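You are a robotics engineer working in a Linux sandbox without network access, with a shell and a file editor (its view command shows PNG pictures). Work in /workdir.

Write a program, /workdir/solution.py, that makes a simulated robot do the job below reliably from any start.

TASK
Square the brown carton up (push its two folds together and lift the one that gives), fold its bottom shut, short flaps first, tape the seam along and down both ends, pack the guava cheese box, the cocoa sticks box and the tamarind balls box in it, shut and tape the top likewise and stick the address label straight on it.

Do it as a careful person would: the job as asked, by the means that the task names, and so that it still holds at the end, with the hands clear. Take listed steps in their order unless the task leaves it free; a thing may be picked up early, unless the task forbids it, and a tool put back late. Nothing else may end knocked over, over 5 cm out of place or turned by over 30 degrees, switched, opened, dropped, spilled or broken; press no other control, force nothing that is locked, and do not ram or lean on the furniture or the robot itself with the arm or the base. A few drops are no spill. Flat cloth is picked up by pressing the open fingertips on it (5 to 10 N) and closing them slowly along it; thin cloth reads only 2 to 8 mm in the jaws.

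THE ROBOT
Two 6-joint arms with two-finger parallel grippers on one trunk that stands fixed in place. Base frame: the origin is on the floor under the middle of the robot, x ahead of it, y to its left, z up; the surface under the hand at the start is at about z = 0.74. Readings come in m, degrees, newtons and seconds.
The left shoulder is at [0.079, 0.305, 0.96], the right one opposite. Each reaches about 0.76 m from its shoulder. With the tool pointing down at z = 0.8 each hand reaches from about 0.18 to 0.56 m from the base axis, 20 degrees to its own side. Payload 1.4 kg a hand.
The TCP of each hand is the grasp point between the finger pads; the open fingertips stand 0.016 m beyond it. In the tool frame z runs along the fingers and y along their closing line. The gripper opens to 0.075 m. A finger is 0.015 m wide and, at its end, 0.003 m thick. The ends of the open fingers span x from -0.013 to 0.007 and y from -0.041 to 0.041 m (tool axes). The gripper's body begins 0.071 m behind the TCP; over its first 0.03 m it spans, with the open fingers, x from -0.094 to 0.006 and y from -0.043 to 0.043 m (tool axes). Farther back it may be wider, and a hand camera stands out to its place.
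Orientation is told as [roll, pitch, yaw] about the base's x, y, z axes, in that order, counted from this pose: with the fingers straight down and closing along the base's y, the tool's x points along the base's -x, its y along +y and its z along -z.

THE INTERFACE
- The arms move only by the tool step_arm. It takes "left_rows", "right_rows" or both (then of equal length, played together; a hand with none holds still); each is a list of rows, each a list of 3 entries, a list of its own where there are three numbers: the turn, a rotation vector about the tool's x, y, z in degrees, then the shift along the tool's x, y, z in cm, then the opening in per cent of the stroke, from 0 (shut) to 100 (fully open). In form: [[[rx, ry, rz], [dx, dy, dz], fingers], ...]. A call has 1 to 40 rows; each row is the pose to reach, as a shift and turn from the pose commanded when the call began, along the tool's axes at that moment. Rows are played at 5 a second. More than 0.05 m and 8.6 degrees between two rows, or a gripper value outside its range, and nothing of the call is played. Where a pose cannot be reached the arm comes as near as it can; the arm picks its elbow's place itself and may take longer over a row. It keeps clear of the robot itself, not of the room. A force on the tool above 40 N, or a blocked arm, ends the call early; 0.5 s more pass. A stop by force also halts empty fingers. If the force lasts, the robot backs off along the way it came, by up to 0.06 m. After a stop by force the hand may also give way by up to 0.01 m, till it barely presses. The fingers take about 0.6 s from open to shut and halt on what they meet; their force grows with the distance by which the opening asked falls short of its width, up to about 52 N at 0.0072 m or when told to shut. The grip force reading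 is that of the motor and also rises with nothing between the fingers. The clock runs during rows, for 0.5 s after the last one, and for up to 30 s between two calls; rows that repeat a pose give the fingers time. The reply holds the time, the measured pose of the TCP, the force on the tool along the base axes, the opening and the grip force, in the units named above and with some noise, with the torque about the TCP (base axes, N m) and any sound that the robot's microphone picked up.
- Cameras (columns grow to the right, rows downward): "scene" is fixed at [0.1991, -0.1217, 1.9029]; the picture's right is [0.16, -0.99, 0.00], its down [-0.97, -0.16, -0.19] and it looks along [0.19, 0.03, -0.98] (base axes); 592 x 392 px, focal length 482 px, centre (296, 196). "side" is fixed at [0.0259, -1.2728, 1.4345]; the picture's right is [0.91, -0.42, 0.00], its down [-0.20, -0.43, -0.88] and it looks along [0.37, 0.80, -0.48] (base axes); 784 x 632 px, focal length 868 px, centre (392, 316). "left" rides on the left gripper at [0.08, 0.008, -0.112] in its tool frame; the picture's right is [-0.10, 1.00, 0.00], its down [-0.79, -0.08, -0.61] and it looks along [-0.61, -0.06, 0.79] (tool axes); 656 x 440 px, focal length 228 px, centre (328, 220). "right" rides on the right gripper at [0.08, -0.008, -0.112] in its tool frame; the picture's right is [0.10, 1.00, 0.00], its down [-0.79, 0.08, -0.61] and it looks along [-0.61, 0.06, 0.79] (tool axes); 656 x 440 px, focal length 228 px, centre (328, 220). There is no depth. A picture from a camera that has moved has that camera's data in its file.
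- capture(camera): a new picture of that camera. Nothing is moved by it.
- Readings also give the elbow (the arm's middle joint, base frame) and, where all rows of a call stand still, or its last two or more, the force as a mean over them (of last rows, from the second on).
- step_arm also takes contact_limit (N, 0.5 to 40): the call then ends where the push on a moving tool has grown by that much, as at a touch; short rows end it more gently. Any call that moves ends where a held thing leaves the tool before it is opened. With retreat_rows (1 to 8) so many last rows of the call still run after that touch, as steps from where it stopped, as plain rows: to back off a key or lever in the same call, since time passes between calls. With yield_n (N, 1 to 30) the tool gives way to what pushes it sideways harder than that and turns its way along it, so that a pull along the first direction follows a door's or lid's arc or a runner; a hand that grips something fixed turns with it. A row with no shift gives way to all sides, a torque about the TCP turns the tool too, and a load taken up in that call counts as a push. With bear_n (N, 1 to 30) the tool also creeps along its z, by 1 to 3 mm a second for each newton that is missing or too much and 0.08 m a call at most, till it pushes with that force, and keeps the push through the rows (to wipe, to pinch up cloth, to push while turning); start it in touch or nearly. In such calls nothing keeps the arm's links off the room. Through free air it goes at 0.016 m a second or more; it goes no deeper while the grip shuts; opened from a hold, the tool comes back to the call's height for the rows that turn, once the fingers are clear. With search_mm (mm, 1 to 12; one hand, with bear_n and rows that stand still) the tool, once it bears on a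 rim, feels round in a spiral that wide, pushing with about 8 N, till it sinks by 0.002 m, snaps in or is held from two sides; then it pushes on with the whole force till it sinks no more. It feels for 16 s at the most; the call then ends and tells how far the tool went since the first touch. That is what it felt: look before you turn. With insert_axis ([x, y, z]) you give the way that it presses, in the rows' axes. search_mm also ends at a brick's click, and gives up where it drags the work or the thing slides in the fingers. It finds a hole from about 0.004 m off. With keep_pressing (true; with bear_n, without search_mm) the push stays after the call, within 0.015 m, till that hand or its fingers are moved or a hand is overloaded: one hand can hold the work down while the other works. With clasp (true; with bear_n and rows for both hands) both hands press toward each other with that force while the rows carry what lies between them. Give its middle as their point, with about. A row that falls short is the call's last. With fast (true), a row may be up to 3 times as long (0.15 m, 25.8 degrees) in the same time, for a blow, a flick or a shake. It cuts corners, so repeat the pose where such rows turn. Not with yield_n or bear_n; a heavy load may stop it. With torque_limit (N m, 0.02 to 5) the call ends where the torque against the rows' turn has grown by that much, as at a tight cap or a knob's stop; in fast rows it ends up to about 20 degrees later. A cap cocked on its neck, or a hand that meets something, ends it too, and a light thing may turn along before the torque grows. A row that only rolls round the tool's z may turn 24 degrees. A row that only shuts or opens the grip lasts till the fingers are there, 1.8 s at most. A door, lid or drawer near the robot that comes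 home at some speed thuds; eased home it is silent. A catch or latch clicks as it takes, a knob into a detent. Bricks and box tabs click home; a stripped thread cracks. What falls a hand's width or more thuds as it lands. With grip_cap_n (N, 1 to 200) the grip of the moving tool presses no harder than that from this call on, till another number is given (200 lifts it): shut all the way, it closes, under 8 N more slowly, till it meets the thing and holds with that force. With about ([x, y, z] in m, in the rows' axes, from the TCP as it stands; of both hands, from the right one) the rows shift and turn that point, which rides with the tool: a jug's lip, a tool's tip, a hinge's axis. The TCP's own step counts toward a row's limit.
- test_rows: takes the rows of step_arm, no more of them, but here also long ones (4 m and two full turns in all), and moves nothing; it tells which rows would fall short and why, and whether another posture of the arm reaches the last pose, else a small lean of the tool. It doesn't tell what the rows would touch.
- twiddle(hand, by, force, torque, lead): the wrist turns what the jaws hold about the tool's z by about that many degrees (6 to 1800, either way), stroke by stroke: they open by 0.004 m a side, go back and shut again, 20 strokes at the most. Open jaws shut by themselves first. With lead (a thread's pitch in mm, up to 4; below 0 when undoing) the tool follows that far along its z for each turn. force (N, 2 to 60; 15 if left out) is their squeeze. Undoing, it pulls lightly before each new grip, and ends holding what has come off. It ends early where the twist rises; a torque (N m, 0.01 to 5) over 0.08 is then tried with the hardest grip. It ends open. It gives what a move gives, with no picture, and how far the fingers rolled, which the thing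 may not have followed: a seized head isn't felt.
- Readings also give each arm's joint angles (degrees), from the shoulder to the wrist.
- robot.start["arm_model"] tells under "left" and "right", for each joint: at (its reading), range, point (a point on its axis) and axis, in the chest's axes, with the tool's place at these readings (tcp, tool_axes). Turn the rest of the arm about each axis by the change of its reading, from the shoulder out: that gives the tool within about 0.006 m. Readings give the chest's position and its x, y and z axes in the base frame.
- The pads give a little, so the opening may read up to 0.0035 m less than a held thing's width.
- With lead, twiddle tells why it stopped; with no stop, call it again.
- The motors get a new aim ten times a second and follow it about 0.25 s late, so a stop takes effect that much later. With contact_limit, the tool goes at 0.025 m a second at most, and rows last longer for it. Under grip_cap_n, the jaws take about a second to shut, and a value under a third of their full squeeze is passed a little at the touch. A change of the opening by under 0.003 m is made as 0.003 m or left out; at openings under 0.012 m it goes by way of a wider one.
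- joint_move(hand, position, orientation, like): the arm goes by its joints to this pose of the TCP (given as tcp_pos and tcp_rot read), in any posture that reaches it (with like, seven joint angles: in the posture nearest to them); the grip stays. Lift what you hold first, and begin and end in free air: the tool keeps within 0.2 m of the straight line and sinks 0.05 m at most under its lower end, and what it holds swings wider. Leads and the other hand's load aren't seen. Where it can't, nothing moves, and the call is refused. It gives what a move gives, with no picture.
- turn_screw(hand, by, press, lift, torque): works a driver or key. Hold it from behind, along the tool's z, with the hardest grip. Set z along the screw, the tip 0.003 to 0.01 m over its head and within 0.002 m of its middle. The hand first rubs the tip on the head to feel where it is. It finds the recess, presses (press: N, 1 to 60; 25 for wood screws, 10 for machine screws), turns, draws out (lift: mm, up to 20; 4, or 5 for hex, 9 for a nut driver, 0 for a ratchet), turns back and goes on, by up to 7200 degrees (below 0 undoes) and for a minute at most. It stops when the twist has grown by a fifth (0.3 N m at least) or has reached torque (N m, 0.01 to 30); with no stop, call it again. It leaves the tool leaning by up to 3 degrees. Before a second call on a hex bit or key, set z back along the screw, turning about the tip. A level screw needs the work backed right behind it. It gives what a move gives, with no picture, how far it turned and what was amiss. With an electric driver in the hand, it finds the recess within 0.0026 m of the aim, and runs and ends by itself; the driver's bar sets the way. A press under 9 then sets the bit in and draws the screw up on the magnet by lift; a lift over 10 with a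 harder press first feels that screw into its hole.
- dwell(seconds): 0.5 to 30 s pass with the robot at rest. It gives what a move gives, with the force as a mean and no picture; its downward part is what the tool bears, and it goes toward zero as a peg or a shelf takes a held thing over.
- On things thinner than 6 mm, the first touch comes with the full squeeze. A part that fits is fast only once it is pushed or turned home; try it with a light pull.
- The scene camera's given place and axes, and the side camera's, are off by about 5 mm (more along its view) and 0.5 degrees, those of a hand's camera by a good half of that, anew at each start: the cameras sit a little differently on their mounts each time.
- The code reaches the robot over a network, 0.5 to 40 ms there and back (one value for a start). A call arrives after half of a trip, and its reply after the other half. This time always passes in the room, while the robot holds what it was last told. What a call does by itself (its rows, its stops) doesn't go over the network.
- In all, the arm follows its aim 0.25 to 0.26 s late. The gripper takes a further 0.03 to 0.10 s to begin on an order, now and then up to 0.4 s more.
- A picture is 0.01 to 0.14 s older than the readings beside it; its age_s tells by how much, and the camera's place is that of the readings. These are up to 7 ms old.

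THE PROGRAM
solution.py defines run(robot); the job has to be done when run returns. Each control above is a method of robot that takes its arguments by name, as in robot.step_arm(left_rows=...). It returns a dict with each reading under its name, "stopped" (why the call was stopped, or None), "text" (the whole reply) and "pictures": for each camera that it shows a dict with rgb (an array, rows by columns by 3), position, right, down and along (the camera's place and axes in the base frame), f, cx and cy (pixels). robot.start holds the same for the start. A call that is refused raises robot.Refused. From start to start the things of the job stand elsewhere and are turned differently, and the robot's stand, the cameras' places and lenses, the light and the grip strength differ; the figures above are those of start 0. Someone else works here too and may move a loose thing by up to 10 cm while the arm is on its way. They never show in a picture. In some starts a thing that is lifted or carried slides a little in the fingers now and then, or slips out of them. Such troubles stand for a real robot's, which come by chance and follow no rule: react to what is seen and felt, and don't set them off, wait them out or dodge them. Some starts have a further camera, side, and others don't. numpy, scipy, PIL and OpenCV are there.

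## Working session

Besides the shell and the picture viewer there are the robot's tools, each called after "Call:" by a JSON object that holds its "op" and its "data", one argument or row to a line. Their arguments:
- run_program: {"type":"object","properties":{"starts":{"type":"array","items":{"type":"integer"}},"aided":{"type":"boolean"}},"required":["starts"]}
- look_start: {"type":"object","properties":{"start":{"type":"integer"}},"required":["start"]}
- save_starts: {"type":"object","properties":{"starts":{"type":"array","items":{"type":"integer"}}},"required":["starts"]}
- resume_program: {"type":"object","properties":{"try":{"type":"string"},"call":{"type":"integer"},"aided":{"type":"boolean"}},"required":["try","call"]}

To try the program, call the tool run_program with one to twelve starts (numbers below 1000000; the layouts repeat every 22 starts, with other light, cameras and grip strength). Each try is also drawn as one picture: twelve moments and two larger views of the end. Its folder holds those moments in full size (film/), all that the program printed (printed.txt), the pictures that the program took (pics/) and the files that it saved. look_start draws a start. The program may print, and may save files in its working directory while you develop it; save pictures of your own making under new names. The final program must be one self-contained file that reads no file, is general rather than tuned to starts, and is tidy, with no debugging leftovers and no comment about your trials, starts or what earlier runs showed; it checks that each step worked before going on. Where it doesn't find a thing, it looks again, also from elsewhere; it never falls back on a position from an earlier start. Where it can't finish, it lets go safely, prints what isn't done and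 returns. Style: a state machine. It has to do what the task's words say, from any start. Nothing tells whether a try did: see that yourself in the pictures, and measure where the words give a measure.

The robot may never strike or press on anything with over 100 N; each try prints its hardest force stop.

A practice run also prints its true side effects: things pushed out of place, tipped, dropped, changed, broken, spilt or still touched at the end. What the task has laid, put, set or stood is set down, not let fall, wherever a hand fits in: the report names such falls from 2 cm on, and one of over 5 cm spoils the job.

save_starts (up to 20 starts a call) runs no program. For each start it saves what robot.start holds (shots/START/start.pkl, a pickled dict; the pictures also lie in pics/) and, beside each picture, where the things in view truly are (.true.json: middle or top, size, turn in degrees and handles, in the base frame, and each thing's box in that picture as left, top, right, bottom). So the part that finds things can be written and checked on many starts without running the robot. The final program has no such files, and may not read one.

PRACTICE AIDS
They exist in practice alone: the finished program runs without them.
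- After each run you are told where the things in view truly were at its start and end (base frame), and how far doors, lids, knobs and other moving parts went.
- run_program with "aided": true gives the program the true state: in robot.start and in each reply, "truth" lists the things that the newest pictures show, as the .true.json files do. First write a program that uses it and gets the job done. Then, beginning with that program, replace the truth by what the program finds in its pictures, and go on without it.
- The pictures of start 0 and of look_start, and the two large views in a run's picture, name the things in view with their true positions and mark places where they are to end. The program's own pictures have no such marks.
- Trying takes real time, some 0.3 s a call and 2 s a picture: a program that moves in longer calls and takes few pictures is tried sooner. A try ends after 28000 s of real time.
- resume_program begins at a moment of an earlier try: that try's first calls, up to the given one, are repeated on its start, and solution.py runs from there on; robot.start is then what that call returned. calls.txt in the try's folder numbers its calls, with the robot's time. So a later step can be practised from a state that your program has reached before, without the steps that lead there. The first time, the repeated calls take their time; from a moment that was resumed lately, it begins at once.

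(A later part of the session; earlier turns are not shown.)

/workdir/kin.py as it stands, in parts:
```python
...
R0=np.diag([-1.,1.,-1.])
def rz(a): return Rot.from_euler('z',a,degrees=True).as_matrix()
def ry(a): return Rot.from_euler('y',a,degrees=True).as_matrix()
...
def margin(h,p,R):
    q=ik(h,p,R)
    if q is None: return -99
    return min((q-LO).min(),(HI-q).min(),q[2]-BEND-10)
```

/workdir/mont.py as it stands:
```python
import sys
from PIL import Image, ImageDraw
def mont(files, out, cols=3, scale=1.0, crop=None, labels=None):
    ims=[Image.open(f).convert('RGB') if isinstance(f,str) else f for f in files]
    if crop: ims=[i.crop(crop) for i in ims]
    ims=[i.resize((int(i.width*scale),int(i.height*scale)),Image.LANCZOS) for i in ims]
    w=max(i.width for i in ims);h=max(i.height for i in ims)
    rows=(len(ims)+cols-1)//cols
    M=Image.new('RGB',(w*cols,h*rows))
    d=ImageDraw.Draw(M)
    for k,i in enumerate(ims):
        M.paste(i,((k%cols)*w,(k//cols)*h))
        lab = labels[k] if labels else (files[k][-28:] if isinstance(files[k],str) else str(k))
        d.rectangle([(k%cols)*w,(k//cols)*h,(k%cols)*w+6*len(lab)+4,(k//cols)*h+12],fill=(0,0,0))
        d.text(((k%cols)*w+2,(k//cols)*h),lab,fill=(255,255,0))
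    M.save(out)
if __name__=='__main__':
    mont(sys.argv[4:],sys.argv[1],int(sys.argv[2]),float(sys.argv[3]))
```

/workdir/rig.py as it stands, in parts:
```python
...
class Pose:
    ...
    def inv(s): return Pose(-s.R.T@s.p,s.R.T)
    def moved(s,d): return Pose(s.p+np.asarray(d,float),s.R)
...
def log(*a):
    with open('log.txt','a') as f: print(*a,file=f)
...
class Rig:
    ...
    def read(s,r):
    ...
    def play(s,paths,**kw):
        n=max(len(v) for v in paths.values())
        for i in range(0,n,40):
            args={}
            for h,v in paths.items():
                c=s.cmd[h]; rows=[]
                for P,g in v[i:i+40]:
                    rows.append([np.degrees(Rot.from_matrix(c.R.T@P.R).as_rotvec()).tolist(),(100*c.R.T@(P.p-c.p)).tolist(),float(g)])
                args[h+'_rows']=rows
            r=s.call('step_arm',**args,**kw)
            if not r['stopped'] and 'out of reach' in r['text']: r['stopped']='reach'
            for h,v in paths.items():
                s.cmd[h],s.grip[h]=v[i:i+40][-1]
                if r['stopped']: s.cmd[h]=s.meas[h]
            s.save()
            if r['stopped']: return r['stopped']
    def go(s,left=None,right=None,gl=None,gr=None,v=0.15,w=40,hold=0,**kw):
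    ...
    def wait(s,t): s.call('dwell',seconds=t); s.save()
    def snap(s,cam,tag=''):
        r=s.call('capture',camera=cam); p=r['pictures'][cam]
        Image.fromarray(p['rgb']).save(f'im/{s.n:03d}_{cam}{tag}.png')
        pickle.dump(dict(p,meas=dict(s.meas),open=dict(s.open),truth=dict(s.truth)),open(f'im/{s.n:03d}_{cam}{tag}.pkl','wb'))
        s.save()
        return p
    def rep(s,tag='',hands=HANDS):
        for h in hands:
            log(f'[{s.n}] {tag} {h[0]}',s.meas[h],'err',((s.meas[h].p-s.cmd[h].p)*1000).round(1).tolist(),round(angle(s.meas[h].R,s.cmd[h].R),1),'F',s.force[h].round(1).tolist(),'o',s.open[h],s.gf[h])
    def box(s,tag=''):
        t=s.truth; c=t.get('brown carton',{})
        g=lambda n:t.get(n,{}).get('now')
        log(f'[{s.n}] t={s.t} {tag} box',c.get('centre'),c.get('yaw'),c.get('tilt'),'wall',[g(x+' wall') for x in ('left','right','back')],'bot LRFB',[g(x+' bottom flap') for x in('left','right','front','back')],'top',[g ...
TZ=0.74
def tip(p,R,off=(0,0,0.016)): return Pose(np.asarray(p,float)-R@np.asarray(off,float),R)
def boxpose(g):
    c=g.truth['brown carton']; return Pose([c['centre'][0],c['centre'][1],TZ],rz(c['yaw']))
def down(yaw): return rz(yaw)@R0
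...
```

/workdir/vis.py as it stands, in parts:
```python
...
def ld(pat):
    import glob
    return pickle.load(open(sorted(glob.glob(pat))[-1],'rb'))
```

```bash
cd /workdir; cut -c1-200 runs/010*/log.txt | head -60; python3 mont.py tmp/a.png 3 0.8 $(ls runs/010*/im/*.png | sed -n '1p;2p;5p;7p;8p;9p')
```

```text
-1 [-31.86438983  52.1772746  101.13393459 -15.78231581 -38.95805956
 -55.51651054]
a Fl [-0.  0.  2.] Fr [0. 1. 2.] tipL [ 0.0692 -0.1355  0.0108]
[2] t=4.7  box [0.497, -0.1835, 0.742] -172.0 None wall [2.0, 2.0, 178.0] bot LRFB [0.0, -0.0, 0.0, 0.0] top [0.0, -0.0, 0.0, 0.0]
0.004 Fl [ 4. -3.  3.] Fr [-0.  0.  2.] tipL [ 0.0691 -0.1353  0.0041]
[3] t=5.7  box [0.497, -0.1835, 0.742] -172.0 None wall [2.0, 2.0, 178.0] bot LRFB [0.0, -0.0, 0.0, 0.0] top [0.0, -0.0, 0.0, 0.0]
0 Fl [ 2. -1.  2.] Fr [0. 0. 2.] tipL [ 0.0694 -0.1355 -0.0009]
[4] t=6.4  box [0.497, -0.1835, 0.742] -172.0 None wall [2.0, 2.0, 178.0] bot LRFB [0.0, -0.0, 0.0, 0.0] top [0.0, -0.0, 0.0, 0.0]
-0.004 Fl [ 4. -4.  5.] Fr [ 1. -0.  2.] tipL [ 0.0704 -0.1346 -0.0033]
[5] t=7.1  box [0.497, -0.1835, 0.742] -172.0 None wall [2.0, 2.0, 178.0] bot LRFB [0.0, -0.0, 0.0, 0.0] top [0.0, -0.0, 0.0, 0.0]
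up Fl [-3.  3. -4.] Fr [0. 0. 2.] tipL [ 0.0703 -0.1349  0.0004]
[8] t=8.4  box [0.497, -0.1835, 0.742] -172.0 None wall [2.0, 2.0, 178.0] bot LRFB [0.0, -0.0, 0.0, 0.0] top [0.0, -0.0, 0.0, 0.0]
-0.125 Fl [ 3. -2.  2.] Fr [0. 1. 3.] tipL [ 0.0693 -0.1251  0.0057]
[9] t=9.3  box [0.497, -0.1835, 0.742] -172.0 None wall [2.0, 2.0, 178.0] bot LRFB [0.0, -0.0, 0.0, 0.0] top [0.0, -0.0, 0.0, 0.0]
-0.115 Fl [ 4. -4.  2.] Fr [1. 1. 1.] tipL [ 0.0691 -0.1151  0.0054]
[11] t=10.4  box [0.498, -0.187, 0.742] -172.0 None wall [2.0, 2.0, 178.0] bot LRFB [0.0, -0.0, 0.0, 0.0] top [0.0, -0.0, 0.0, 0.0]
-0.105 Fl [ 4. -4.  3.] Fr [1. 1. 2.] tipL [ 0.0701 -0.1077  0.0037]
[13] t=11.6  box [0.5005, -0.1955, 0.742] -173.1 None wall [2.0, 2.0, 178.0] bot LRFB [0.0, -0.0, 0.0, 0.0] top [0.0, -0.0, 0.0, 0.2]
-0.09 Fl [ 3. -8.  3.] Fr [1. 1. 2.] tipL [ 0.0695 -0.0952  0.0014]
[15] t=12.9  box [0.504, -0.2025, 0.742] -174.9 None wall [2.0, 2.0, 178.0] bot LRFB [0.0, -0.0, -0.7, -1.9] top [0.0, 0.0, 0.1, 0.4]
-0.07 Fl [  4. -17.  10.] Fr [1. 5. 5.] tipL [ 0.0693 -0.0796  0.0006]
[17] t=14.4  box [0.507, -0.2105, 0.742] -175.4 None wall [2.0, 2.0, 178.0] bot LRFB [0.0, -0.0, -0.7, -4.4] top [0.0, 0.2, 0.3, 0.3]
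-0.05 Fl [  4. -16.   9.] Fr [-0.  6.  5.] tipL [ 0.0697 -0.0594  0.0008]
[19] t=15.9  box [0.508, -0.2155, 0.7425] -175.4 None wall [2.0, 2.0, 178.0] bot LRFB [0.0, -0.0, -1.2, -11.3] top [-0.0, 0.4, 0.5, 0.1]
out Fl [-3.  5. -4.] Fr [3. 1. 3.] tipL [ 0.0707 -0.1333  0.0014]
[22] t=19.9  box [0.4955, -0.1575, 0.7425] -175.4 None wall [4.3, 4.3, 175.7] bot LRFB [0.0, -0.0, -1.5, -2.5] top [-0.1, 0.5, 0.6, 0.0]
wait Fl [-3.  3. -3.] Fr [ 1. -0.  2.] tipL [ 0.0708 -0.1336  0.0011]
[24] t=25.7  box [0.4955, -0.1575, 0.7425] -175.4 None wall [4.2, 4.2, 175.8] bot LRFB [0.0, -0.0, -1.5, -2.5] top [-0.1, 0.5, 0.6, 0.0]
```

View /workdir/tmp/a.png

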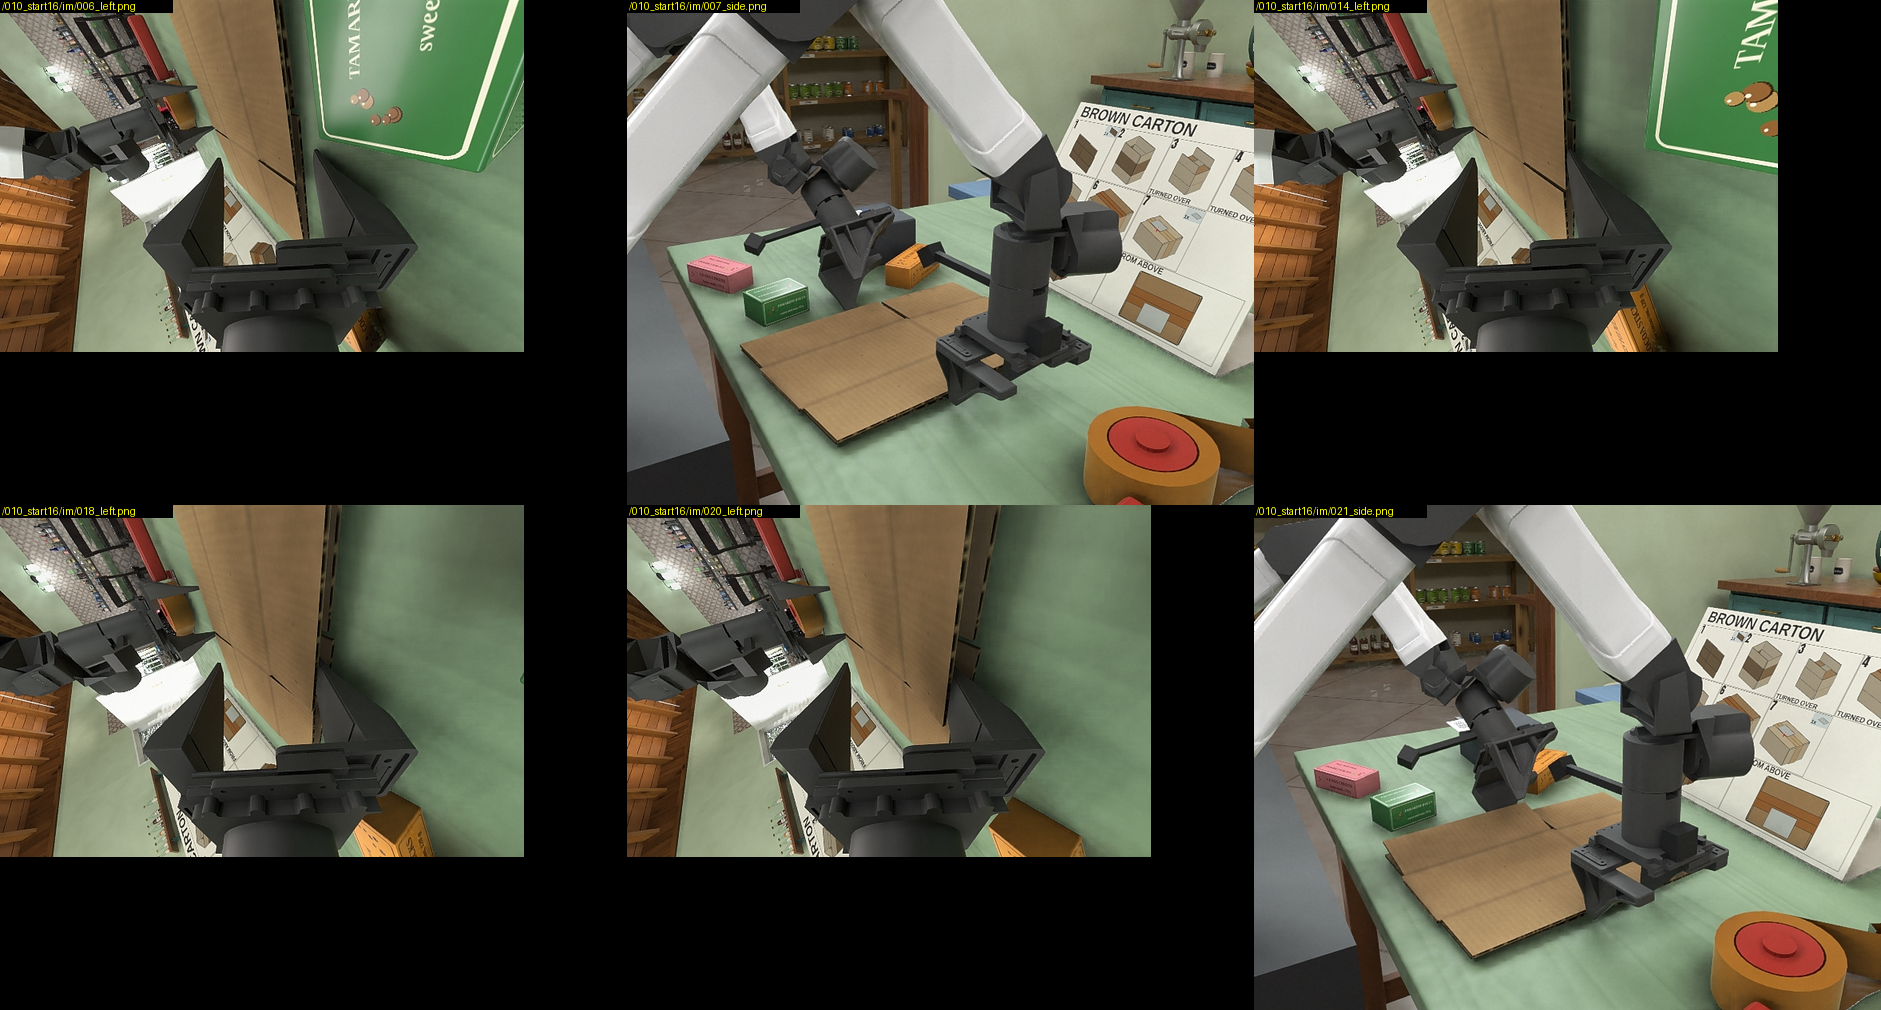

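```bash
cd /workdir; cat > exp.py <<'EOF'
from rig import *
def run(robot):
    g=Rig(robot,('010_start16',24))
    B=boxpose(g)
    off=(0,0.0375,0.016)
    # hold carton, push finger deeper
    c=B@[0.15,0.02,0.012]; R=down(0)
    g.go(right=[g.cmd['right'].moved([0,0,0.06]),tip(c+[0,0,0.05],R),tip(c+[0,0,-0.004],R)])
    g.go(left=g.cmd['left'].moved(B.R@[0,0.035,0.0]),v=0.03); g.box('deeper'); log(B.inv()@(g.meas['left']@off))
    g.go(left=g.cmd['left'].moved([0.05,-0.03,0]),right=g.cmd['right'].moved([0.05,-0.03,0]),v=0.04)
    g.go(left=g.cmd['left'].moved([0,0,-0.012]),right=g.cmd['right'].moved([0,0,0.08]),v=0.08); g.snap('side'); g.box('moved'); g.rep()
    B=boxpose(g);log(B.inv()@(g.meas['left']@off))
    def RR(t): return max((B.R@ry(t)@rz(90)@R0,B.R@ry(t)@rz(-90)@R0),key=lambda r:margin('right',B@[0.25,-0.03,0.02],r))
    g.go(right=[tip(B@[0.265,-0.03,0.08],RR(30)),tip(B@[0.265,-0.03,0.004],RR(30))])
    def arc(a,r=0.125): return tip(B@[0.108+r*np.cos(np.radians(a)),-0.03,r*np.sin(np.radians(a))],RR(35))
    for top in (20,45,70,90,105,120):
        g.go(right=[arc(a) for a in np.linspace(2,top,8)],v=0.05); g.snap('side'); g.box(f'at {top}'); g.rep('',['right'])
        g.go(right=[arc(a) for a in np.linspace(top,2,8)],v=0.05); g.box(f'back')
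    g.wait(10);g.snap('side');g.box()
EOF
```

```text
(no output)
```

Call:
{"op": "resume_program", "data": {
  "try": "010_start16",
  "call": 24,
  "aided": true
}}

```text
start 16: the program ran to its end; ended at 99 s after 27 calls; force stops 13, the hardest at 102 N; side effects: parcel back bottom is still touched; parcel front bottom is still touched; picture: runs/011_start16/film.png
truly, at the start (base frame, m): guava cheese box middle [0.27, 0.143, 0.756], turned 119.0 degrees; brown carton inside top [0.491, -0.139, 0.813], turned -172.0 degrees; cocoa sticks box middle [0.549, 0.016, 0.758], turned 34.0 degrees; tamarind balls box middle [0.315, -0.01, 0.759], turned -165.0 degrees; address label middle [0.493, 0.14, 0.815], turned -90.0 degrees; brown carton back wall middle [0.359, -0.203, 0.751], turned to 178.0 degrees (shut 90.0, open 0.0); brown carton right wall middle [0.324, -0.208, 0.744], turned to 2.0 degrees (shut 90.0, open 0.0); brown carton back top flap middle [0.371, -0.289, 0.751], turned to 0.0 degrees (shut 90.0, open 0.0); brown carton right top flap middle [0.336, -0.29, 0.744], turned to -0.0 degrees (shut 90.0, open 0.0); brown carton back bottom flap middle [0.347, -0.118, 0.751], turned to 0.0 degrees (shut 90.0, open 0.0); brown carton right bottom flap middle [0.312, -0.127, 0.744], turned to -0.0 degrees (shut 90.0, open 0.0); brown carton front top flap middle [0.509, -0.269, 0.742], turned to 0.0 degrees (shut 90.0, open 0.0); brown carton front bottom flap middle [0.485, -0.098, 0.742], turned to 0.0 degrees (shut 90.0, open 0.0); brown carton left wall middle [0.532, -0.179, 0.748], turned to 2.0 degrees (shut 90.0, open 0.0); brown carton left top flap middle [0.544, -0.26, 0.748], turned to 0.0 degrees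 (shut 90.0, open 0.0); brown carton left bottom flap middle [0.52, -0.097, 0.748], turned to 0.0 degrees (shut 90.0, open 0.0)
truly, at the end (base frame, m): guava cheese box middle [0.27, 0.143, 0.756], turned 119.0 degrees; brown carton inside top [0.56, -0.19, 0.814], turned 178.0 degrees; cocoa sticks box middle [0.569, 0.013, 0.758], turned 47.0 degrees; tamarind balls box middle [0.315, -0.01, 0.759], turned -165.0 degrees; address label middle [0.493, 0.14, 0.815], turned -90.0 degrees; brown carton back bottom flap middle [0.422, -0.143, 0.758], turned to -1.3 degrees (shut 90.0, open 0.0); brown carton right bottom flap middle [0.386, -0.146, 0.748], turned to -0.0 degrees (shut 90.0, open 0.0); brown carton right wall middle [0.384, -0.228, 0.747], turned to 4.4 degrees (shut 90.0, open 0.0); brown carton back wall middle [0.419, -0.23, 0.757], turned to 175.6 degrees (shut 90.0, open 0.0); brown carton front bottom flap middle [0.561, -0.148, 0.742], turned to -0.5 degrees (shut 90.0, open 0.0); brown carton left bottom flap middle [0.597, -0.153, 0.752], turned to -0.0 degrees (shut 90.0, open 0.0); brown carton right top flap middle [0.381, -0.311, 0.747], turned to 0.8 degrees (shut 90.0, open 0.0); brown carton left wall middle [0.594, -0.235, 0.751], turned to 4.4 degrees (shut 90.0, open 0.0); brown carton back top flap middle [0.417, -0.316, 0.756], turned to -0.4 degrees (shut 90.0, open 0.0); brown carton front top flap middle [0.556, -0.32, 0.742], turned to 0.8 degrees (shut 90.0, open 0.0); brown carton left top flap middle [0.591, -0.317, 0.751], turned to -0.3 degrees (shut 90.0, open 0.0)
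truly, parts that move: brown carton back wall turns from 90 (shut) to 0 (open) degrees: 178 at the start, 175.6 to 178 on the way, 175.6 at the end; brown carton right wall turns from 90 (shut) to 0 (open) degrees: 2 at the start, 2 to 4.4 on the way, 4.4 at the end; brown carton back top flap turns from 90 (shut) to 0 (open) degrees: 0 at the start, -0.4 to 0.4 on the way, -0.4 at the end; brown carton right top flap turns from 90 (shut) to 0 (open) degrees: -0 at the start, -0 to 0.8 on the way, 0.8 at the end; brown carton back bottom flap turns from 90 (shut) to 0 (open) degrees: 0 at the start, -11.3 to 0 on the way, -1.3 at the end; brown carton right bottom flap turns from 90 (shut) to 0 (open) degrees: -0 at the start, -0 to -0 on the way, -0 at the end; brown carton front top flap turns from 90 (shut) to 0 (open) degrees: 0 at the start, 0 to 0.8 on the way, 0.8 at the end; brown carton front bottom flap turns from 90 (shut) to 0 (open) degrees: 0 at the start, -1.8 to 0 on the way, -0.5 at the end
```

```bash
cd /workdir; cut -c1-200 runs/011*/log.txt | head -60; python3 mont.py tmp/a.png 3 0.65 $(ls runs/011*/im/*.png | sed -n '2p;4p;5p;6p;7p;8p')
```

```text
[26] t=31.1 deeper box [0.4915, -0.1925, 0.7455] 178.3 None wall [2.0, 2.0, 178.0] bot LRFB [-0.0, -0.0, -1.0, -6.5] top [-0.2, 0.7, 0.7, -0.3]
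[ 0.07565416 -0.07327131  0.00151318]
[29] t=34.9 moved box [0.5325, -0.2355, 0.742] 174.3 None wall [3.5, 3.5, 176.5] bot LRFB [-0.0, -0.0, -0.4, -3.3] top [-0.3, 0.8, 0.8, -0.4]
[29]  l [0.4642, -0.1359, 0.7799] [-56.4, -0.6, 7.5] err [1.3, -3.1, 9.0] 1.6 F [-4.4, 4.8, 7.4] o 0.0749 0.1
[29]  r [0.3983, -0.2211, 0.843] [-0.4, 0.0, -0.1] err [0.7, -1.6, -1.0] 0.4 F [-1.1, 1.1, -2.1] o 0.0749 0.0
[ 0.07914144 -0.09964911 -0.00018661]
   ! 30 ['stopped in row 14 (right hand): the force on the tool passed its limit at 102 N (the readings are from after the stop); the commanded pose is now the ']
   ! 31 ['stopped in row 3 (right hand): the force on the tool passed its limit at 47 N (the readings are from after the stop); the commanded pose is now the me']
[32] t=39.9 at 20 box [0.532, -0.2365, 0.742] 174.9 None wall [3.7, 3.7, 176.3] bot LRFB [-0.0, -0.0, -0.4, -3.1] top [-0.3, 0.8, 0.8, -0.4]
[32]  r [0.2616, -0.1799, 0.7783] [-29.4, 0.4, 84.1] err [0.0, 0.0, 0.0] 0.0 F [-2.5, 1.5, 4.6] o 0.0749 0.0
   ! 33 ['stopped in row 9 (right hand): the force on the tool passed its limit at 55 N (the readings are from after the stop); the commanded pose is now the me']
[33] t=42.9 back box [0.532, -0.2365, 0.742] 174.9 None wall [3.7, 3.7, 176.3] bot LRFB [-0.0, -0.0, -0.4, -3.0] top [-0.3, 0.8, 0.8, -0.4]
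   ! 34 ['stopped in row 3 (right hand): the force on the tool passed its limit at 53 N (the readings are from after the stop); the commanded pose is now the me']
[35] t=44.1 at 45 box [0.532, -0.236, 0.742] 175.0 0 wall [3.7, 3.7, 176.3] bot LRFB [-0.0, -0.0, -0.4, -3.0] top [None, 0.8, 0.8, -0.4]
[35]  r [0.2953, -0.1819, 0.7825] [-36.0, 1.9, 84.9] err [0.0, 0.0, 0.0] 0.0 F [-2.9, 0.5, 6.4] o 0.0749 0.2
   ! 36 ['stopped in row 17 (right hand): the force on the tool passed its limit at 49 N (the readings are from after the stop); the commanded pose is now the m']
[36] t=48.7 back box [0.532, -0.237, 0.742] 175.0 0 wall [3.8, 3.8, 176.2] bot LRFB [-0.0, -0.0, -0.4, -2.9] top [None, 0.8, 0.8, -0.4]
   ! 37 ['stopped in row 3 (right hand): the force on the tool passed its limit at 48 N (the readings are from after the stop); the commanded pose is now the me']
[38] t=49.9 at 70 box [0.532, -0.237, 0.742] 175.0 0 wall [3.8, 3.8, 176.2] bot LRFB [-0.0, -0.0, -0.4, -2.9] top [None, 0.8, 0.8, -0.4]
[38]  r [0.2938, -0.1829, 0.7823] [-36.2, 1.9, 84.8] err [0.0, 0.0, 0.0] 0.0 F [-2.1, 0.2, 3.6] o 0.0749 0.2
   ! 39 ['stopped in row 27 (right hand): the force on the tool passed its limit at 50 N (the readings are from after the stop); the commanded pose is now the m']
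[39] t=56.4 back box [0.532, -0.237, 0.742] 175.0 0 wall [3.8, 3.8, 176.2] bot LRFB [-0.0, -0.0, -0.4, -2.8] top [None, 0.8, 0.8, -0.4]
   ! 40 ['stopped in row 3 (right hand): the force on the tool passed its limit at 50 N (the readings are from after the stop); the commanded pose is now the me']
[41] t=57.7 at 90 box [0.532, -0.237, 0.742] 175.0 0 wall [3.8, 3.8, 176.2] bot LRFB [-0.0, -0.0, -0.4, -2.8] top [None, 0.8, 0.8, -0.4]
[41]  r [0.2937, -0.1844, 0.7825] [-36.1, 1.8, 85.0] err [0.0, 0.0, 0.0] 0.0 F [-0.9, 3.2, 2.0] o 0.0749 0.1
   ! 42 ['stopped in row 35 (right hand): the force on the tool passed its limit at 63 N (the readings are from after the stop); the commanded pose is now the m']
[42] t=65.8 back box [0.532, -0.237, 0.742] 175.0 0 wall [3.8, 3.8, 176.2] bot LRFB [-0.0, -0.0, -0.4, -2.7] top [None, 0.8, 0.8, -0.4]
   ! 43 ['stopped in row 3 (right hand): the force on the tool passed its limit at 56 N (the readings are from after the stop); the commanded pose is now the me']
[44] t=67.0 at 105 box [0.532, -0.237, 0.742] 175.0 0 wall [3.8, 3.8, 176.2] bot LRFB [-0.0, -0.0, -0.4, -2.7] top [None, 0.8, 0.8, -0.4]
[44]  r [0.2951, -0.1814, 0.7824] [-36.2, 1.8, 85.2] err [0.0, 0.0, 0.0] 0.0 F [-1.8, 1.5, 6.3] o 0.0749 0.1
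   ! 45 ['stopped in row 40 (right hand): the force on the tool passed its limit at 48 N (the readings are from after the stop); the commanded pose is now the m']
[45] t=76.3 back box [0.535, -0.237, 0.742] 176.0 0 wall [3.9, 3.9, 176.1] bot LRFB [-0.0, -0.0, -0.4, -2.5] top [None, 0.8, 0.8, -0.4]
   ! 46 ['stopped in row 3 (right hand): the force on the tool passed its limit at 48 N (the readings are from after the stop); the commanded pose is now the me']
[47] t=77.6 at 120 box [0.535, -0.2365, 0.742] 175.4 None wall [3.9, 3.9, 176.1] bot LRFB [-0.0, -0.0, -0.4, -2.5] top [-0.3, 0.8, 0.8, -0.4]
[47]  r [0.2958, -0.1837, 0.7824] [-36.1, 1.8, 84.8] err [0.0, 0.0, 0.0] 0.0 F [-1.7, 2.6, 3.3] o 0.0749 0.0
   ! 49 ['stopped in row 6 (right hand): the force on the tool passed its limit at 50 N (the readings are from after the stop); the commanded pose is now the me']
[49] t=88.4 back box [0.5585, -0.2335, 0.7425] 178.3 None wall [4.4, 4.4, 175.6] bot LRFB [-0.0, -0.0, -0.5, -1.3] top [-0.3, 0.8, 0.8, -0.4]
[51] t=98.9  box [0.5585, -0.2335, 0.742] 178.3 None wall [4.4, 4.4, 175.6] bot LRFB [-0.0, -0.0, -0.5, -1.3] top [-0.3, 0.8, 0.8, -0.4]
```

```bash
cd /workdir; python3 - <<'EOF'
s=open('rig.py').read()
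s=s.replace("""                for P,g in v[i:i+40]:
""","""                for P,g in v[i:i+40]:
                    low=(P@hand_points(h,g*0.00075))[:,2]
                    if low.min()<TZ-0.02 or low[8:].min()<TZ: raise RuntimeError(f'table {h} {P} {low.argmin()} {low.min()}')
""")
s=s.replace("""            if r['stopped']: return r['stopped']""","""            if r['stopped']:
                if 'contact_limit' in kw or 'left the tool' in r['stopped']: return r['stopped']
                raise RuntimeError(r['stopped'][:100])""")
s+='''
def hand_points(h,o):
    P=[(x,s*(o/2+t),0.016) for x in(0.007,-0.008) for s in(1,-1) for t in(0,0.003)]
    P+=[(x,s*(o/2+0.025),-0.046) for x in(0.007,-0.094) for s in(1,-1)]
    P+=[(x,s*0.043,z) for x in(0.006,-0.094) for s in(1,-1) for z in(-0.068,-0.1)]
    c=0.008 if h=='left' else -0.008
    P+=[(0.088+a,c+b,-0.122+d) for a,d in((0.017,0),(-0.017,0),(0,0.017),(0,-0.017)) for b in(-0.013,0.013)]
    return np.array(P)
'''
open('rig.py','w').write(s)
s=open('exp.py').read()
s=s.replace("g.go(right=[tip(B@[0.265,-0.03,0.08],RR(30)),tip(B@[0.265,-0.03,0.004],RR(30))])","g.go(right=tip(B@[0.265,-0.03,0.05],RR(30)),gr=0);g.go(right=tip(B@[0.265,-0.03,0.004],RR(30)),v=0.05)")
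open('exp.py','w').write(s)
EOF
cat > solution.py <<'EOF'
import sys
sys.path.insert(0,'/workdir')
def run(robot):
    import exp, traceback
    try:
        exp.run(robot)
    except Exception:
        exp.log(''.join(traceback.format_exc(limit=3).splitlines(True)[3:]))
EOF
```

```text
(no output)
```

Call:
{"op": "resume_program", "data": {
  "try": "010_start16",
  "call": 24,
  "aided": true
}}

```text
start 16: the program ran to its end; ended at 41 s after 8 calls; force stops 1, the hardest at 75 N; side effects: parcel back bottom is still touched; parcel front bottom is still touched; picture: runs/012_start16/film.png
truly, at the start (base frame, m): guava cheese box middle [0.27, 0.143, 0.756], turned 119.0 degrees; brown carton inside top [0.491, -0.139, 0.813], turned -172.0 degrees; cocoa sticks box middle [0.549, 0.016, 0.758], turned 34.0 degrees; tamarind balls box middle [0.315, -0.01, 0.759], turned -165.0 degrees; address label middle [0.493, 0.14, 0.815], turned -90.0 degrees; brown carton back wall middle [0.359, -0.203, 0.751], turned to 178.0 degrees (shut 90.0, open 0.0); brown carton right wall middle [0.324, -0.208, 0.744], turned to 2.0 degrees (shut 90.0, open 0.0); brown carton back top flap middle [0.371, -0.289, 0.751], turned to 0.0 degrees (shut 90.0, open 0.0); brown carton right top flap middle [0.336, -0.29, 0.744], turned to -0.0 degrees (shut 90.0, open 0.0); brown carton back bottom flap middle [0.347, -0.118, 0.751], turned to 0.0 degrees (shut 90.0, open 0.0); brown carton right bottom flap middle [0.312, -0.127, 0.744], turned to -0.0 degrees (shut 90.0, open 0.0); brown carton front top flap middle [0.509, -0.269, 0.742], turned to 0.0 degrees (shut 90.0, open 0.0); brown carton front bottom flap middle [0.485, -0.098,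 0.742], turned to 0.0 degrees (shut 90.0, open 0.0); brown carton left wall middle [0.532, -0.179, 0.748], turned to 2.0 degrees (shut 90.0, open 0.0); brown carton left top flap middle [0.544, -0.26, 0.748], turned to 0.0 degrees (shut 90.0, open 0.0); brown carton left bottom flap middle [0.52, -0.097, 0.748], turned to 0.0 degrees (shut 90.0, open 0.0)
truly, at the end (base frame, m): guava cheese box middle [0.27, 0.143, 0.756], turned 119.0 degrees; brown carton inside top [0.537, -0.193, 0.814], turned 174.0 degrees; cocoa sticks box middle [0.589, -0.007, 0.758], turned 68.0 degrees; tamarind balls box middle [0.315, -0.01, 0.759], turned -165.0 degrees; address label middle [0.493, 0.14, 0.815], turned -90.0 degrees; brown carton back bottom flap middle [0.402, -0.137, 0.757], turned to -3.1 degrees (shut 90.0, open 0.0); brown carton front bottom flap middle [0.541, -0.151, 0.742], turned to -0.4 degrees (shut 90.0, open 0.0); brown carton right wall middle [0.358, -0.219, 0.746], turned to 3.7 degrees (shut 90.0, open 0.0); brown carton right bottom flap middle [0.367, -0.137, 0.747], turned to -0.0 degrees (shut 90.0, open 0.0); brown carton back wall middle [0.393, -0.222, 0.755], turned to 176.3 degrees (shut 90.0, open 0.0); brown carton left bottom flap middle [0.576, -0.159, 0.751], turned to 0.0 degrees (shut 90.0, open 0.0); brown carton right top flap middle [0.35, -0.301, 0.747], turned to 0.9 degrees (shut 90.0, open 0.0); brown carton left wall middle [0.567, -0.241, 0.75], turned to 3.7 degrees (shut 90.0, open 0.0); brown carton back top flap middle [0.384, -0.308, 0.755], turned to -0.5 degrees (shut 90.0, open 0.0); brown carton front top flap middle [0.523, -0.323, 0.742], turned to 0.8 degrees (shut 90.0, open 0.0); brown carton left top flap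 middle [0.559, -0.323, 0.75], turned to -0.4 degrees (shut 90.0, open 0.0)
truly, parts that move: brown carton back wall turns from 90 (shut) to 0 (open) degrees: 178 at the start, 175.8 to 178 on the way, 176.3 at the end; brown carton right wall turns from 90 (shut) to 0 (open) degrees: 2 at the start, 2 to 4.2 on the way, 3.7 at the end; brown carton back top flap turns from 90 (shut) to 0 (open) degrees: 0 at the start, -0.5 to 0 on the way, -0.5 at the end; brown carton right top flap turns from 90 (shut) to 0 (open) degrees: -0 at the start, -0 to 0.9 on the way, 0.9 at the end; brown carton back bottom flap turns from 90 (shut) to 0 (open) degrees: 0 at the start, -6 to 0 on the way, -3.1 at the end; brown carton right bottom flap turns from 90 (shut) to 0 (open) degrees: -0 at the start, -0 to -0 on the way, -0 at the end; brown carton front top flap turns from 90 (shut) to 0 (open) degrees: 0 at the start, 0 to 0.8 on the way, 0.8 at the end; brown carton front bottom flap turns from 90 (shut) to 0 (open) degrees: 0 at the start, -1.8 to 0 on the way, -0.4 at the end
```

```bash
cd /workdir; cut -c1-200 runs/012*/log.txt | head -60; python3 mont.py tmp/a.png 3 0.65 $(ls runs/012*/im/*.png | sed -n '2p;4p;5p;6p;7p;8p')
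```

```text
[26] t=31.1 deeper box [0.4905, -0.1945, 0.746] 177.1 None wall [2.0, 2.0, 178.0] bot LRFB [0.0, -0.0, -1.7, -5.9] top [-0.2, 0.7, 0.7, -0.3]
[ 0.07421963 -0.07245581  0.00168676]
[29] t=34.8 moved box [0.532, -0.2355, 0.742] 174.2 None wall [3.5, 3.5, 176.5] bot LRFB [0.0, -0.0, -0.4, -3.3] top [-0.4, 0.9, 0.8, -0.5]
[29]  l [0.465, -0.1356, 0.7798] [-56.4, -0.6, 7.6] err [2.1, -2.8, 8.9] 1.6 F [-4.7, 4.7, 6.2] o 0.0749 0.2
[29]  r [0.3975, -0.2207, 0.8426] [-0.4, 0.0, -0.2] err [-0.1, -1.2, -1.4] 0.4 F [-2.3, 0.6, -1.9] o 0.0749 0.1
[ 0.07806499 -0.09993839 -0.00028661]
   ! 32 ['stopped in row 3 (right hand): the force on the tool passed its limit at 75 N (the readings are from after the stop); the commanded pose is now the me']
    ~~~~~~~^^^^^^^
  File "/workdir/exp.py", line 17, in run
    g.go(right=[arc(a) for a in np.linspace(2,top,8)],v=0.05); g.snap('side'); g.box(f'at {top}'); g.rep('',['right'])
    ~~~~^^^^^^^^^^^^^^^^^^^^^^^^^^^^^^^^^^^^^^^^^^^^^^^^^^^^^
  File "/workdir/rig.py", line 93, in go
    return s.play(paths,**kw)
           ~~~~~~^^^^^^^^^^^^
RuntimeError: stopped in row 3 (right hand): the force on the tool passed its limit at 75 N (the readings are from
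Traceback (most recent call last):
  File "/workdir/mont.py", line 18, in <module>
    mont(sys.argv[4:],sys.argv[1],int(sys.argv[2]),float(sys.argv[3]))
    ~~~~^^^^^^^^^^^^^^^^^^^^^^^^^^^^^^^^^^^^^^^^^^^^^^^^^^^^^^^^^^^^^^
  File "/workdir/mont.py", line 7, in mont
    w=max(i.width for i in ims);h=max(i.height for i in ims)
ValueError: max() iterable argument is empty
```

```bash
cd /workdir; python3 - <<'EOF'
from vis import *
for n in (30,31,32):
    d=ld(f'runs/012*/st/{n}.pkl'); m=d['meas']['right']; print(n,d['cmd']['right'],m,m@[0,0,0.016],d['force']['right'],ik('right',m.p,m.R).round())
EOF
ls runs/012*/film; python3 mont.py tmp/a.png 2 0.8 $(ls runs/012*/film/*.png | tail -1) runs/012*/im/029_side.png
```

```text
30 [0.2634, -0.1781, 0.8039] [-30.0, 0.0, 84.2] [0.2633, -0.1785, 0.8042] [-29.5, -0.3, 84.1] [ 0.27114454 -0.17923735  0.7902745 ] [ 1.9  3.1 -1.3] [ 54.   5. 152.   7. -25. -34.]
31 [0.2634, -0.1781, 0.7579] [-30.0, 0.0, 84.2] [0.2637, -0.1774, 0.7605] [-29.9, 0.1, 84.1] [ 0.27163107 -0.17824393  0.74662967] [-7.3 -0.8 13.1] [ 54.  18. 154.  -8. -26. -33.]
32 [0.2656, -0.179, 0.7612] [-30.2, 0.6, 83.7] [0.2656, -0.179, 0.7612] [-30.2, 0.6, 83.7] [ 0.27358382 -0.18002711  0.74737236] [-1.5 -2.   3.8] [ 54.  19. 154.  -8. -26. -34.]
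00_20s.png
01_20s.png
02_26s.png
03_26s.png
04_26s.png
05_31s.png
06_31s.png
07_38s.png
08_38s.png
09_38s.png
10_41s.png
11_41s.png
```

View /workdir/tmp/a.png

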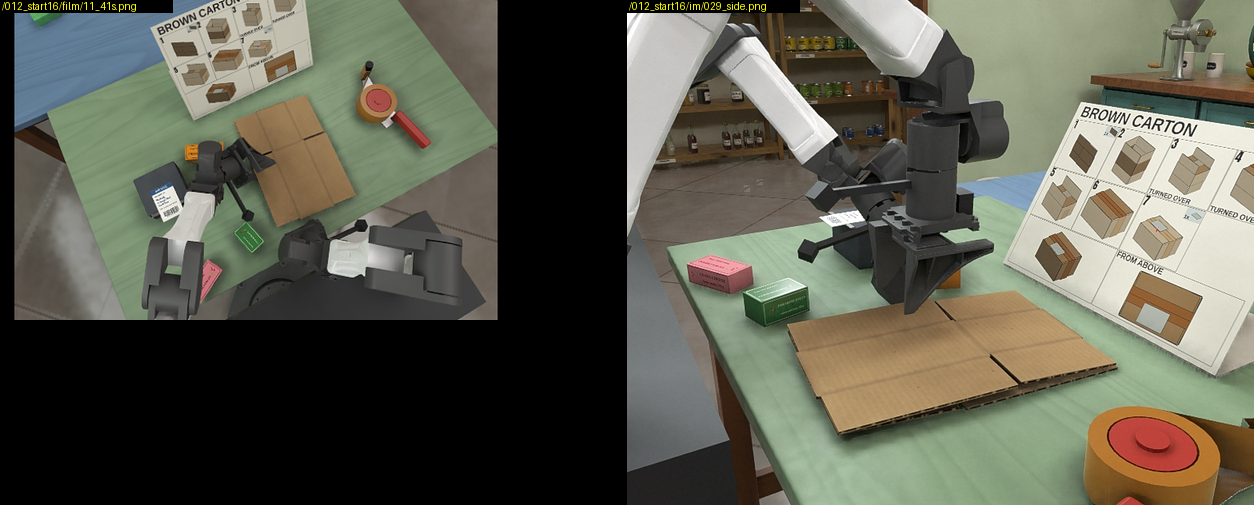

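```bash
cd /workdir; cat > exp.py <<'EOF'
from rig import *
def run(robot):
    g=Rig(robot,('012_start16',30))
    B=boxpose(g)
    def RR(t): return max((B.R@ry(t)@rz(90)@R0,B.R@ry(t)@rz(-90)@R0),key=lambda r:margin('right',B@[0.25,-0.03,0.02],r))
    g.go(right=tip(B@[0.265,-0.03,-0.012],RR(30)),v=0.025,contact_limit=6); g.rep('touch',['right'])
    dz=(g.meas['right']@[0,0,0.016])[2]-TZ
    g.go(right=tip(B@[0.265,-0.03,dz+0.005],RR(30)),v=0.025); g.rep('up',['right'])
    def arc(a,r=0.125): return tip(B@[0.108+r*np.cos(np.radians(a)),-0.03,dz+0.001+r*np.sin(np.radians(a))],RR(32))
    for top in (20,45,70,90,105,120):
        g.go(right=[arc(a) for a in np.linspace(2,top,8)],v=0.05); g.snap('side'); g.box(f'at {top}'); g.rep('',['right'])
        g.go(right=[arc(a) for a in np.linspace(top,2,8)],v=0.05); g.box(f'back')
    g.wait(10);g.snap('side');g.box()
EOF
```

```text
(no output)
```

Call:
{"op": "resume_program", "data": {
  "try": "012_start16",
  "call": 30,
  "aided": true
}}

```text
start 16: the program ran to its end; ended at 101 s after 22 calls; force stops 0; side effects: parcel back is still touched; parcel back bottom is still touched; parcel front bottom is still touched; picture: runs/013_start16/film.png
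truly, at the start (base frame, m): guava cheese box middle [0.27, 0.143, 0.756], turned 119.0 degrees; brown carton inside top [0.491, -0.139, 0.813], turned -172.0 degrees; cocoa sticks box middle [0.549, 0.016, 0.758], turned 34.0 degrees; tamarind balls box middle [0.315, -0.01, 0.759], turned -165.0 degrees; address label middle [0.493, 0.14, 0.815], turned -90.0 degrees; brown carton back wall middle [0.359, -0.203, 0.751], turned to 178.0 degrees (shut 90.0, open 0.0); brown carton right wall middle [0.324, -0.208, 0.744], turned to 2.0 degrees (shut 90.0, open 0.0); brown carton back top flap middle [0.371, -0.289, 0.751], turned to 0.0 degrees (shut 90.0, open 0.0); brown carton right top flap middle [0.336, -0.29, 0.744], turned to -0.0 degrees (shut 90.0, open 0.0); brown carton back bottom flap middle [0.347, -0.118, 0.751], turned to 0.0 degrees (shut 90.0, open 0.0); brown carton right bottom flap middle [0.312, -0.127, 0.744], turned to -0.0 degrees (shut 90.0, open 0.0); brown carton front top flap middle [0.509, -0.269, 0.742], turned to 0.0 degrees (shut 90.0, open 0.0); brown carton front bottom flap middle [0.485, -0.098, 0.742], turned to 0.0 degrees (shut 90.0, open 0.0); brown carton left wall middle [0.532, -0.179, 0.748], turned to 2.0 degrees (shut 90.0, open 0.0); brown carton left top flap middle [0.544, -0.26, 0.748], turned to 0.0 degrees (shut 90.0, open 0.0); brown carton left bottom flap middle [0.52, -0.097, 0.748], turned to 0.0 degrees (shut 90.0, open 0.0)
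truly, at the end (base frame, m): guava cheese box middle [0.27, 0.143, 0.756], turned 119.0 degrees; brown carton inside top [0.538, -0.187, 0.82], turned 178.0 degrees; cocoa sticks box middle [0.59, -0.007, 0.758], turned 68.0 degrees; tamarind balls box middle [0.315, -0.01, 0.759], turned -165.0 degrees; address label middle [0.493, 0.14, 0.815], turned -90.0 degrees; brown carton back bottom flap middle [0.403, -0.141, 0.754], turned to -3.1 degrees (shut 90.0, open 0.0); brown carton right wall middle [0.366, -0.226, 0.742], turned to 3.5 degrees (shut 90.0, open 0.0); brown carton right bottom flap middle [0.369, -0.143, 0.742], turned to 0.1 degrees (shut 90.0, open 0.0); brown carton front bottom flap middle [0.544, -0.145, 0.748], turned to -0.2 degrees (shut 90.0, open 0.0); brown carton back wall middle [0.4, -0.227, 0.752], turned to 176.5 degrees (shut 90.0, open 0.0); brown carton left bottom flap middle [0.578, -0.151, 0.759], turned to 0.0 degrees (shut 90.0, open 0.0); brown carton right top flap middle [0.363, -0.308, 0.742], turned to 0.8 degrees (shut 90.0, open 0.0); brown carton left wall middle [0.575, -0.233, 0.759], turned to 3.5 degrees (shut 90.0, open 0.0); brown carton back top flap middle [0.397, -0.313, 0.752], turned to -0.5 degrees (shut 90.0, open 0.0); brown carton front top flap middle [0.538, -0.318, 0.749], turned to 0.8 degrees (shut 90.0, open 0.0); brown carton left top flap middle [0.572, -0.315, 0.759], turned to -0.3 degrees (shut 90.0, open 0.0)
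truly, parts that move: brown carton back wall turns from 90 (shut) to 0 (open) degrees: 178 at the start, 175.7 to 178 on the way, 176.5 at the end; brown carton right wall turns from 90 (shut) to 0 (open) degrees: 2 at the start, 2 to 4.3 on the way, 3.5 at the end; brown carton back top flap turns from 90 (shut) to 0 (open) degrees: 0 at the start, -0.5 to 0 on the way, -0.5 at the end; brown carton right top flap turns from 90 (shut) to 0 (open) degrees: -0 at the start, -0 to 0.9 on the way, 0.8 at the end; brown carton back bottom flap turns from 90 (shut) to 0 (open) degrees: 0 at the start, -6 to 0 on the way, -3.1 at the end; brown carton right bottom flap turns from 90 (shut) to 0 (open) degrees: -0 at the start, -0 to 0.1 on the way, 0.1 at the end; brown carton front top flap turns from 90 (shut) to 0 (open) degrees: 0 at the start, 0 to 0.8 on the way, 0.8 at the end; brown carton front bottom flap turns from 90 (shut) to 0 (open) degrees: 0 at the start, -1.8 to 0 on the way, -0.2 at the end
```

```bash
cd /workdir; cat runs/012*/calls.txt | tail -3; cut -c1-200 runs/013*/log.txt | head -60; python3 mont.py tmp/a.png 3 0.65 $(ls runs/013*/im/*.png | sed -n '2p;4p;5p;6p;7p;8p')
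```

```text
30 38.1 s step_arm
31 39.8 s step_arm
32 40.8 s step_arm
   ! 31 ["stopped in row 11 (right hand): the force on the tool changed by as much as was asked; the commanded pose now lies on the row's line, as far along as "]
[31] touch r [0.2629, -0.1795, 0.7612] [-29.8, -0.1, 83.9] err [0.0, 0.0, 0.0] 0.0 F [-0.7, 0.7, -0.9] o 0.0 39.5
[32] up r [0.2633, -0.1762, 0.7652] [-30.1, 0.0, 84.6] err [-0.1, 1.9, -1.0] 0.4 F [-0.3, 0.4, -4.2] o 0.0 39.7
[34] t=44.1 at 20 box [0.5415, -0.2335, 0.742] 176.0 None wall [4.3, 4.3, 175.7] bot LRFB [0.0, -0.0, -0.8, -2.1] top [-0.4, 0.8, 0.8, -0.5]
[34]  r [0.3009, -0.1788, 0.8039] [-31.9, -0.4, 84.3] err [-1.4, 3.2, -0.7] 0.4 F [0.6, 0.7, -4.4] o 0.0 39.0
[35] t=45.7 back box [0.5415, -0.2335, 0.749] 176.0 None wall [4.1, 4.1, 175.9] bot LRFB [0.0, 0.0, -0.2, -2.4] top [-0.4, 0.8, 0.8, -0.5]
[37] t=48.3 at 45 box [0.541, -0.2335, 0.742] 176.6 None wall [4.3, 4.3, 175.7] bot LRFB [0.0, 0.0, -0.4, -2.4] top [-0.4, 0.8, 0.8, -0.5]
[37]  r [0.3316, -0.1819, 0.8511] [-32.5, 0.1, 84.1] err [0.4, 3.1, 0.8] 0.5 F [0.0, 0.4, -2.7] o 0.0 39.9
[38] t=51.1 back box [0.541, -0.2335, 0.749] 176.6 None wall [3.9, 3.9, 176.1] bot LRFB [0.0, 0.0, -0.2, -2.7] top [-0.4, 0.8, 0.8, -0.5]
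[40] t=54.7 at 70 box [0.5415, -0.2325, 0.742] 177.1 None wall [4.2, 4.2, 175.8] bot LRFB [0.0, 0.0, -0.4, -2.7] top [-0.4, 0.8, 0.8, -0.5]
[40]  r [0.377, -0.1865, 0.8799] [-32.7, 0.0, 84.0] err [0.4, 3.1, 0.6] 0.7 F [-2.8, -2.5, -0.7] o 0.0 38.9
[41] t=58.5 back box [0.541, -0.2325, 0.749] 177.1 None wall [3.8, 3.8, 176.2] bot LRFB [0.0, 0.0, -0.2, -2.8] top [-0.4, 0.8, 0.8, -0.5]
[43] t=63.1 at 90 box [0.541, -0.2325, 0.742] 177.1 None wall [4.1, 4.1, 175.9] bot LRFB [0.0, 0.0, -0.4, -2.7] top [-0.4, 0.8, 0.8, -0.5]
[43]  r [0.419, -0.1895, 0.8887] [-32.7, 0.0, 84.1] err [-0.1, 4.4, 1.8] 0.7 F [-4.1, -2.5, -0.1] o 0.0 39.1
[44] t=67.9 back box [0.5405, -0.2325, 0.749] 177.7 None wall [3.7, 3.7, 176.3] bot LRFB [0.0, 0.0, -0.2, -2.8] top [-0.4, 0.8, 0.8, -0.5]
[46] t=73.1 at 105 box [0.541, -0.232, 0.742] 177.7 None wall [4.1, 4.1, 175.9] bot LRFB [0.0, 0.0, -0.4, -2.7] top [-0.4, 0.8, 0.8, -0.5]
[46]  r [0.451, -0.1955, 0.8843] [-32.5, 0.2, 84.0] err [-0.3, 1.7, 1.7] 0.6 F [-4.5, -1.9, 0.0] o 0.0 38.9
[47] t=78.5 back box [0.5405, -0.232, 0.748] 177.7 None wall [3.7, 3.7, 176.3] bot LRFB [0.0, 0.0, -0.2, -2.9] top [-0.4, 0.8, 0.8, -0.5]
[49] t=84.2 at 120 box [0.5405, -0.2315, 0.742] 177.7 None wall [4.1, 4.1, 175.9] bot LRFB [0.0, 0.0, -0.4, -2.7] top [-0.4, 0.8, 0.8, -0.5]
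[49]  r [0.4789, -0.1995, 0.8706] [-32.1, 0.4, 84.0] err [-2.4, 0.7, 0.5] 0.5 F [-5.9, -2.1, 0.1] o 0.0 39.4
[50] t=90.3 back box [0.5405, -0.2315, 0.748] 178.3 None wall [3.5, 3.5, 176.5] bot LRFB [0.0, 0.1, -0.2, -3.1] top [-0.4, 0.8, 0.8, -0.5]
[52] t=100.8  box [0.5405, -0.2315, 0.748] 178.3 None wall [3.5, 3.5, 176.5] bot LRFB [0.0, 0.1, -0.2, -3.1] top [-0.3, 0.8, 0.8, -0.5]
```

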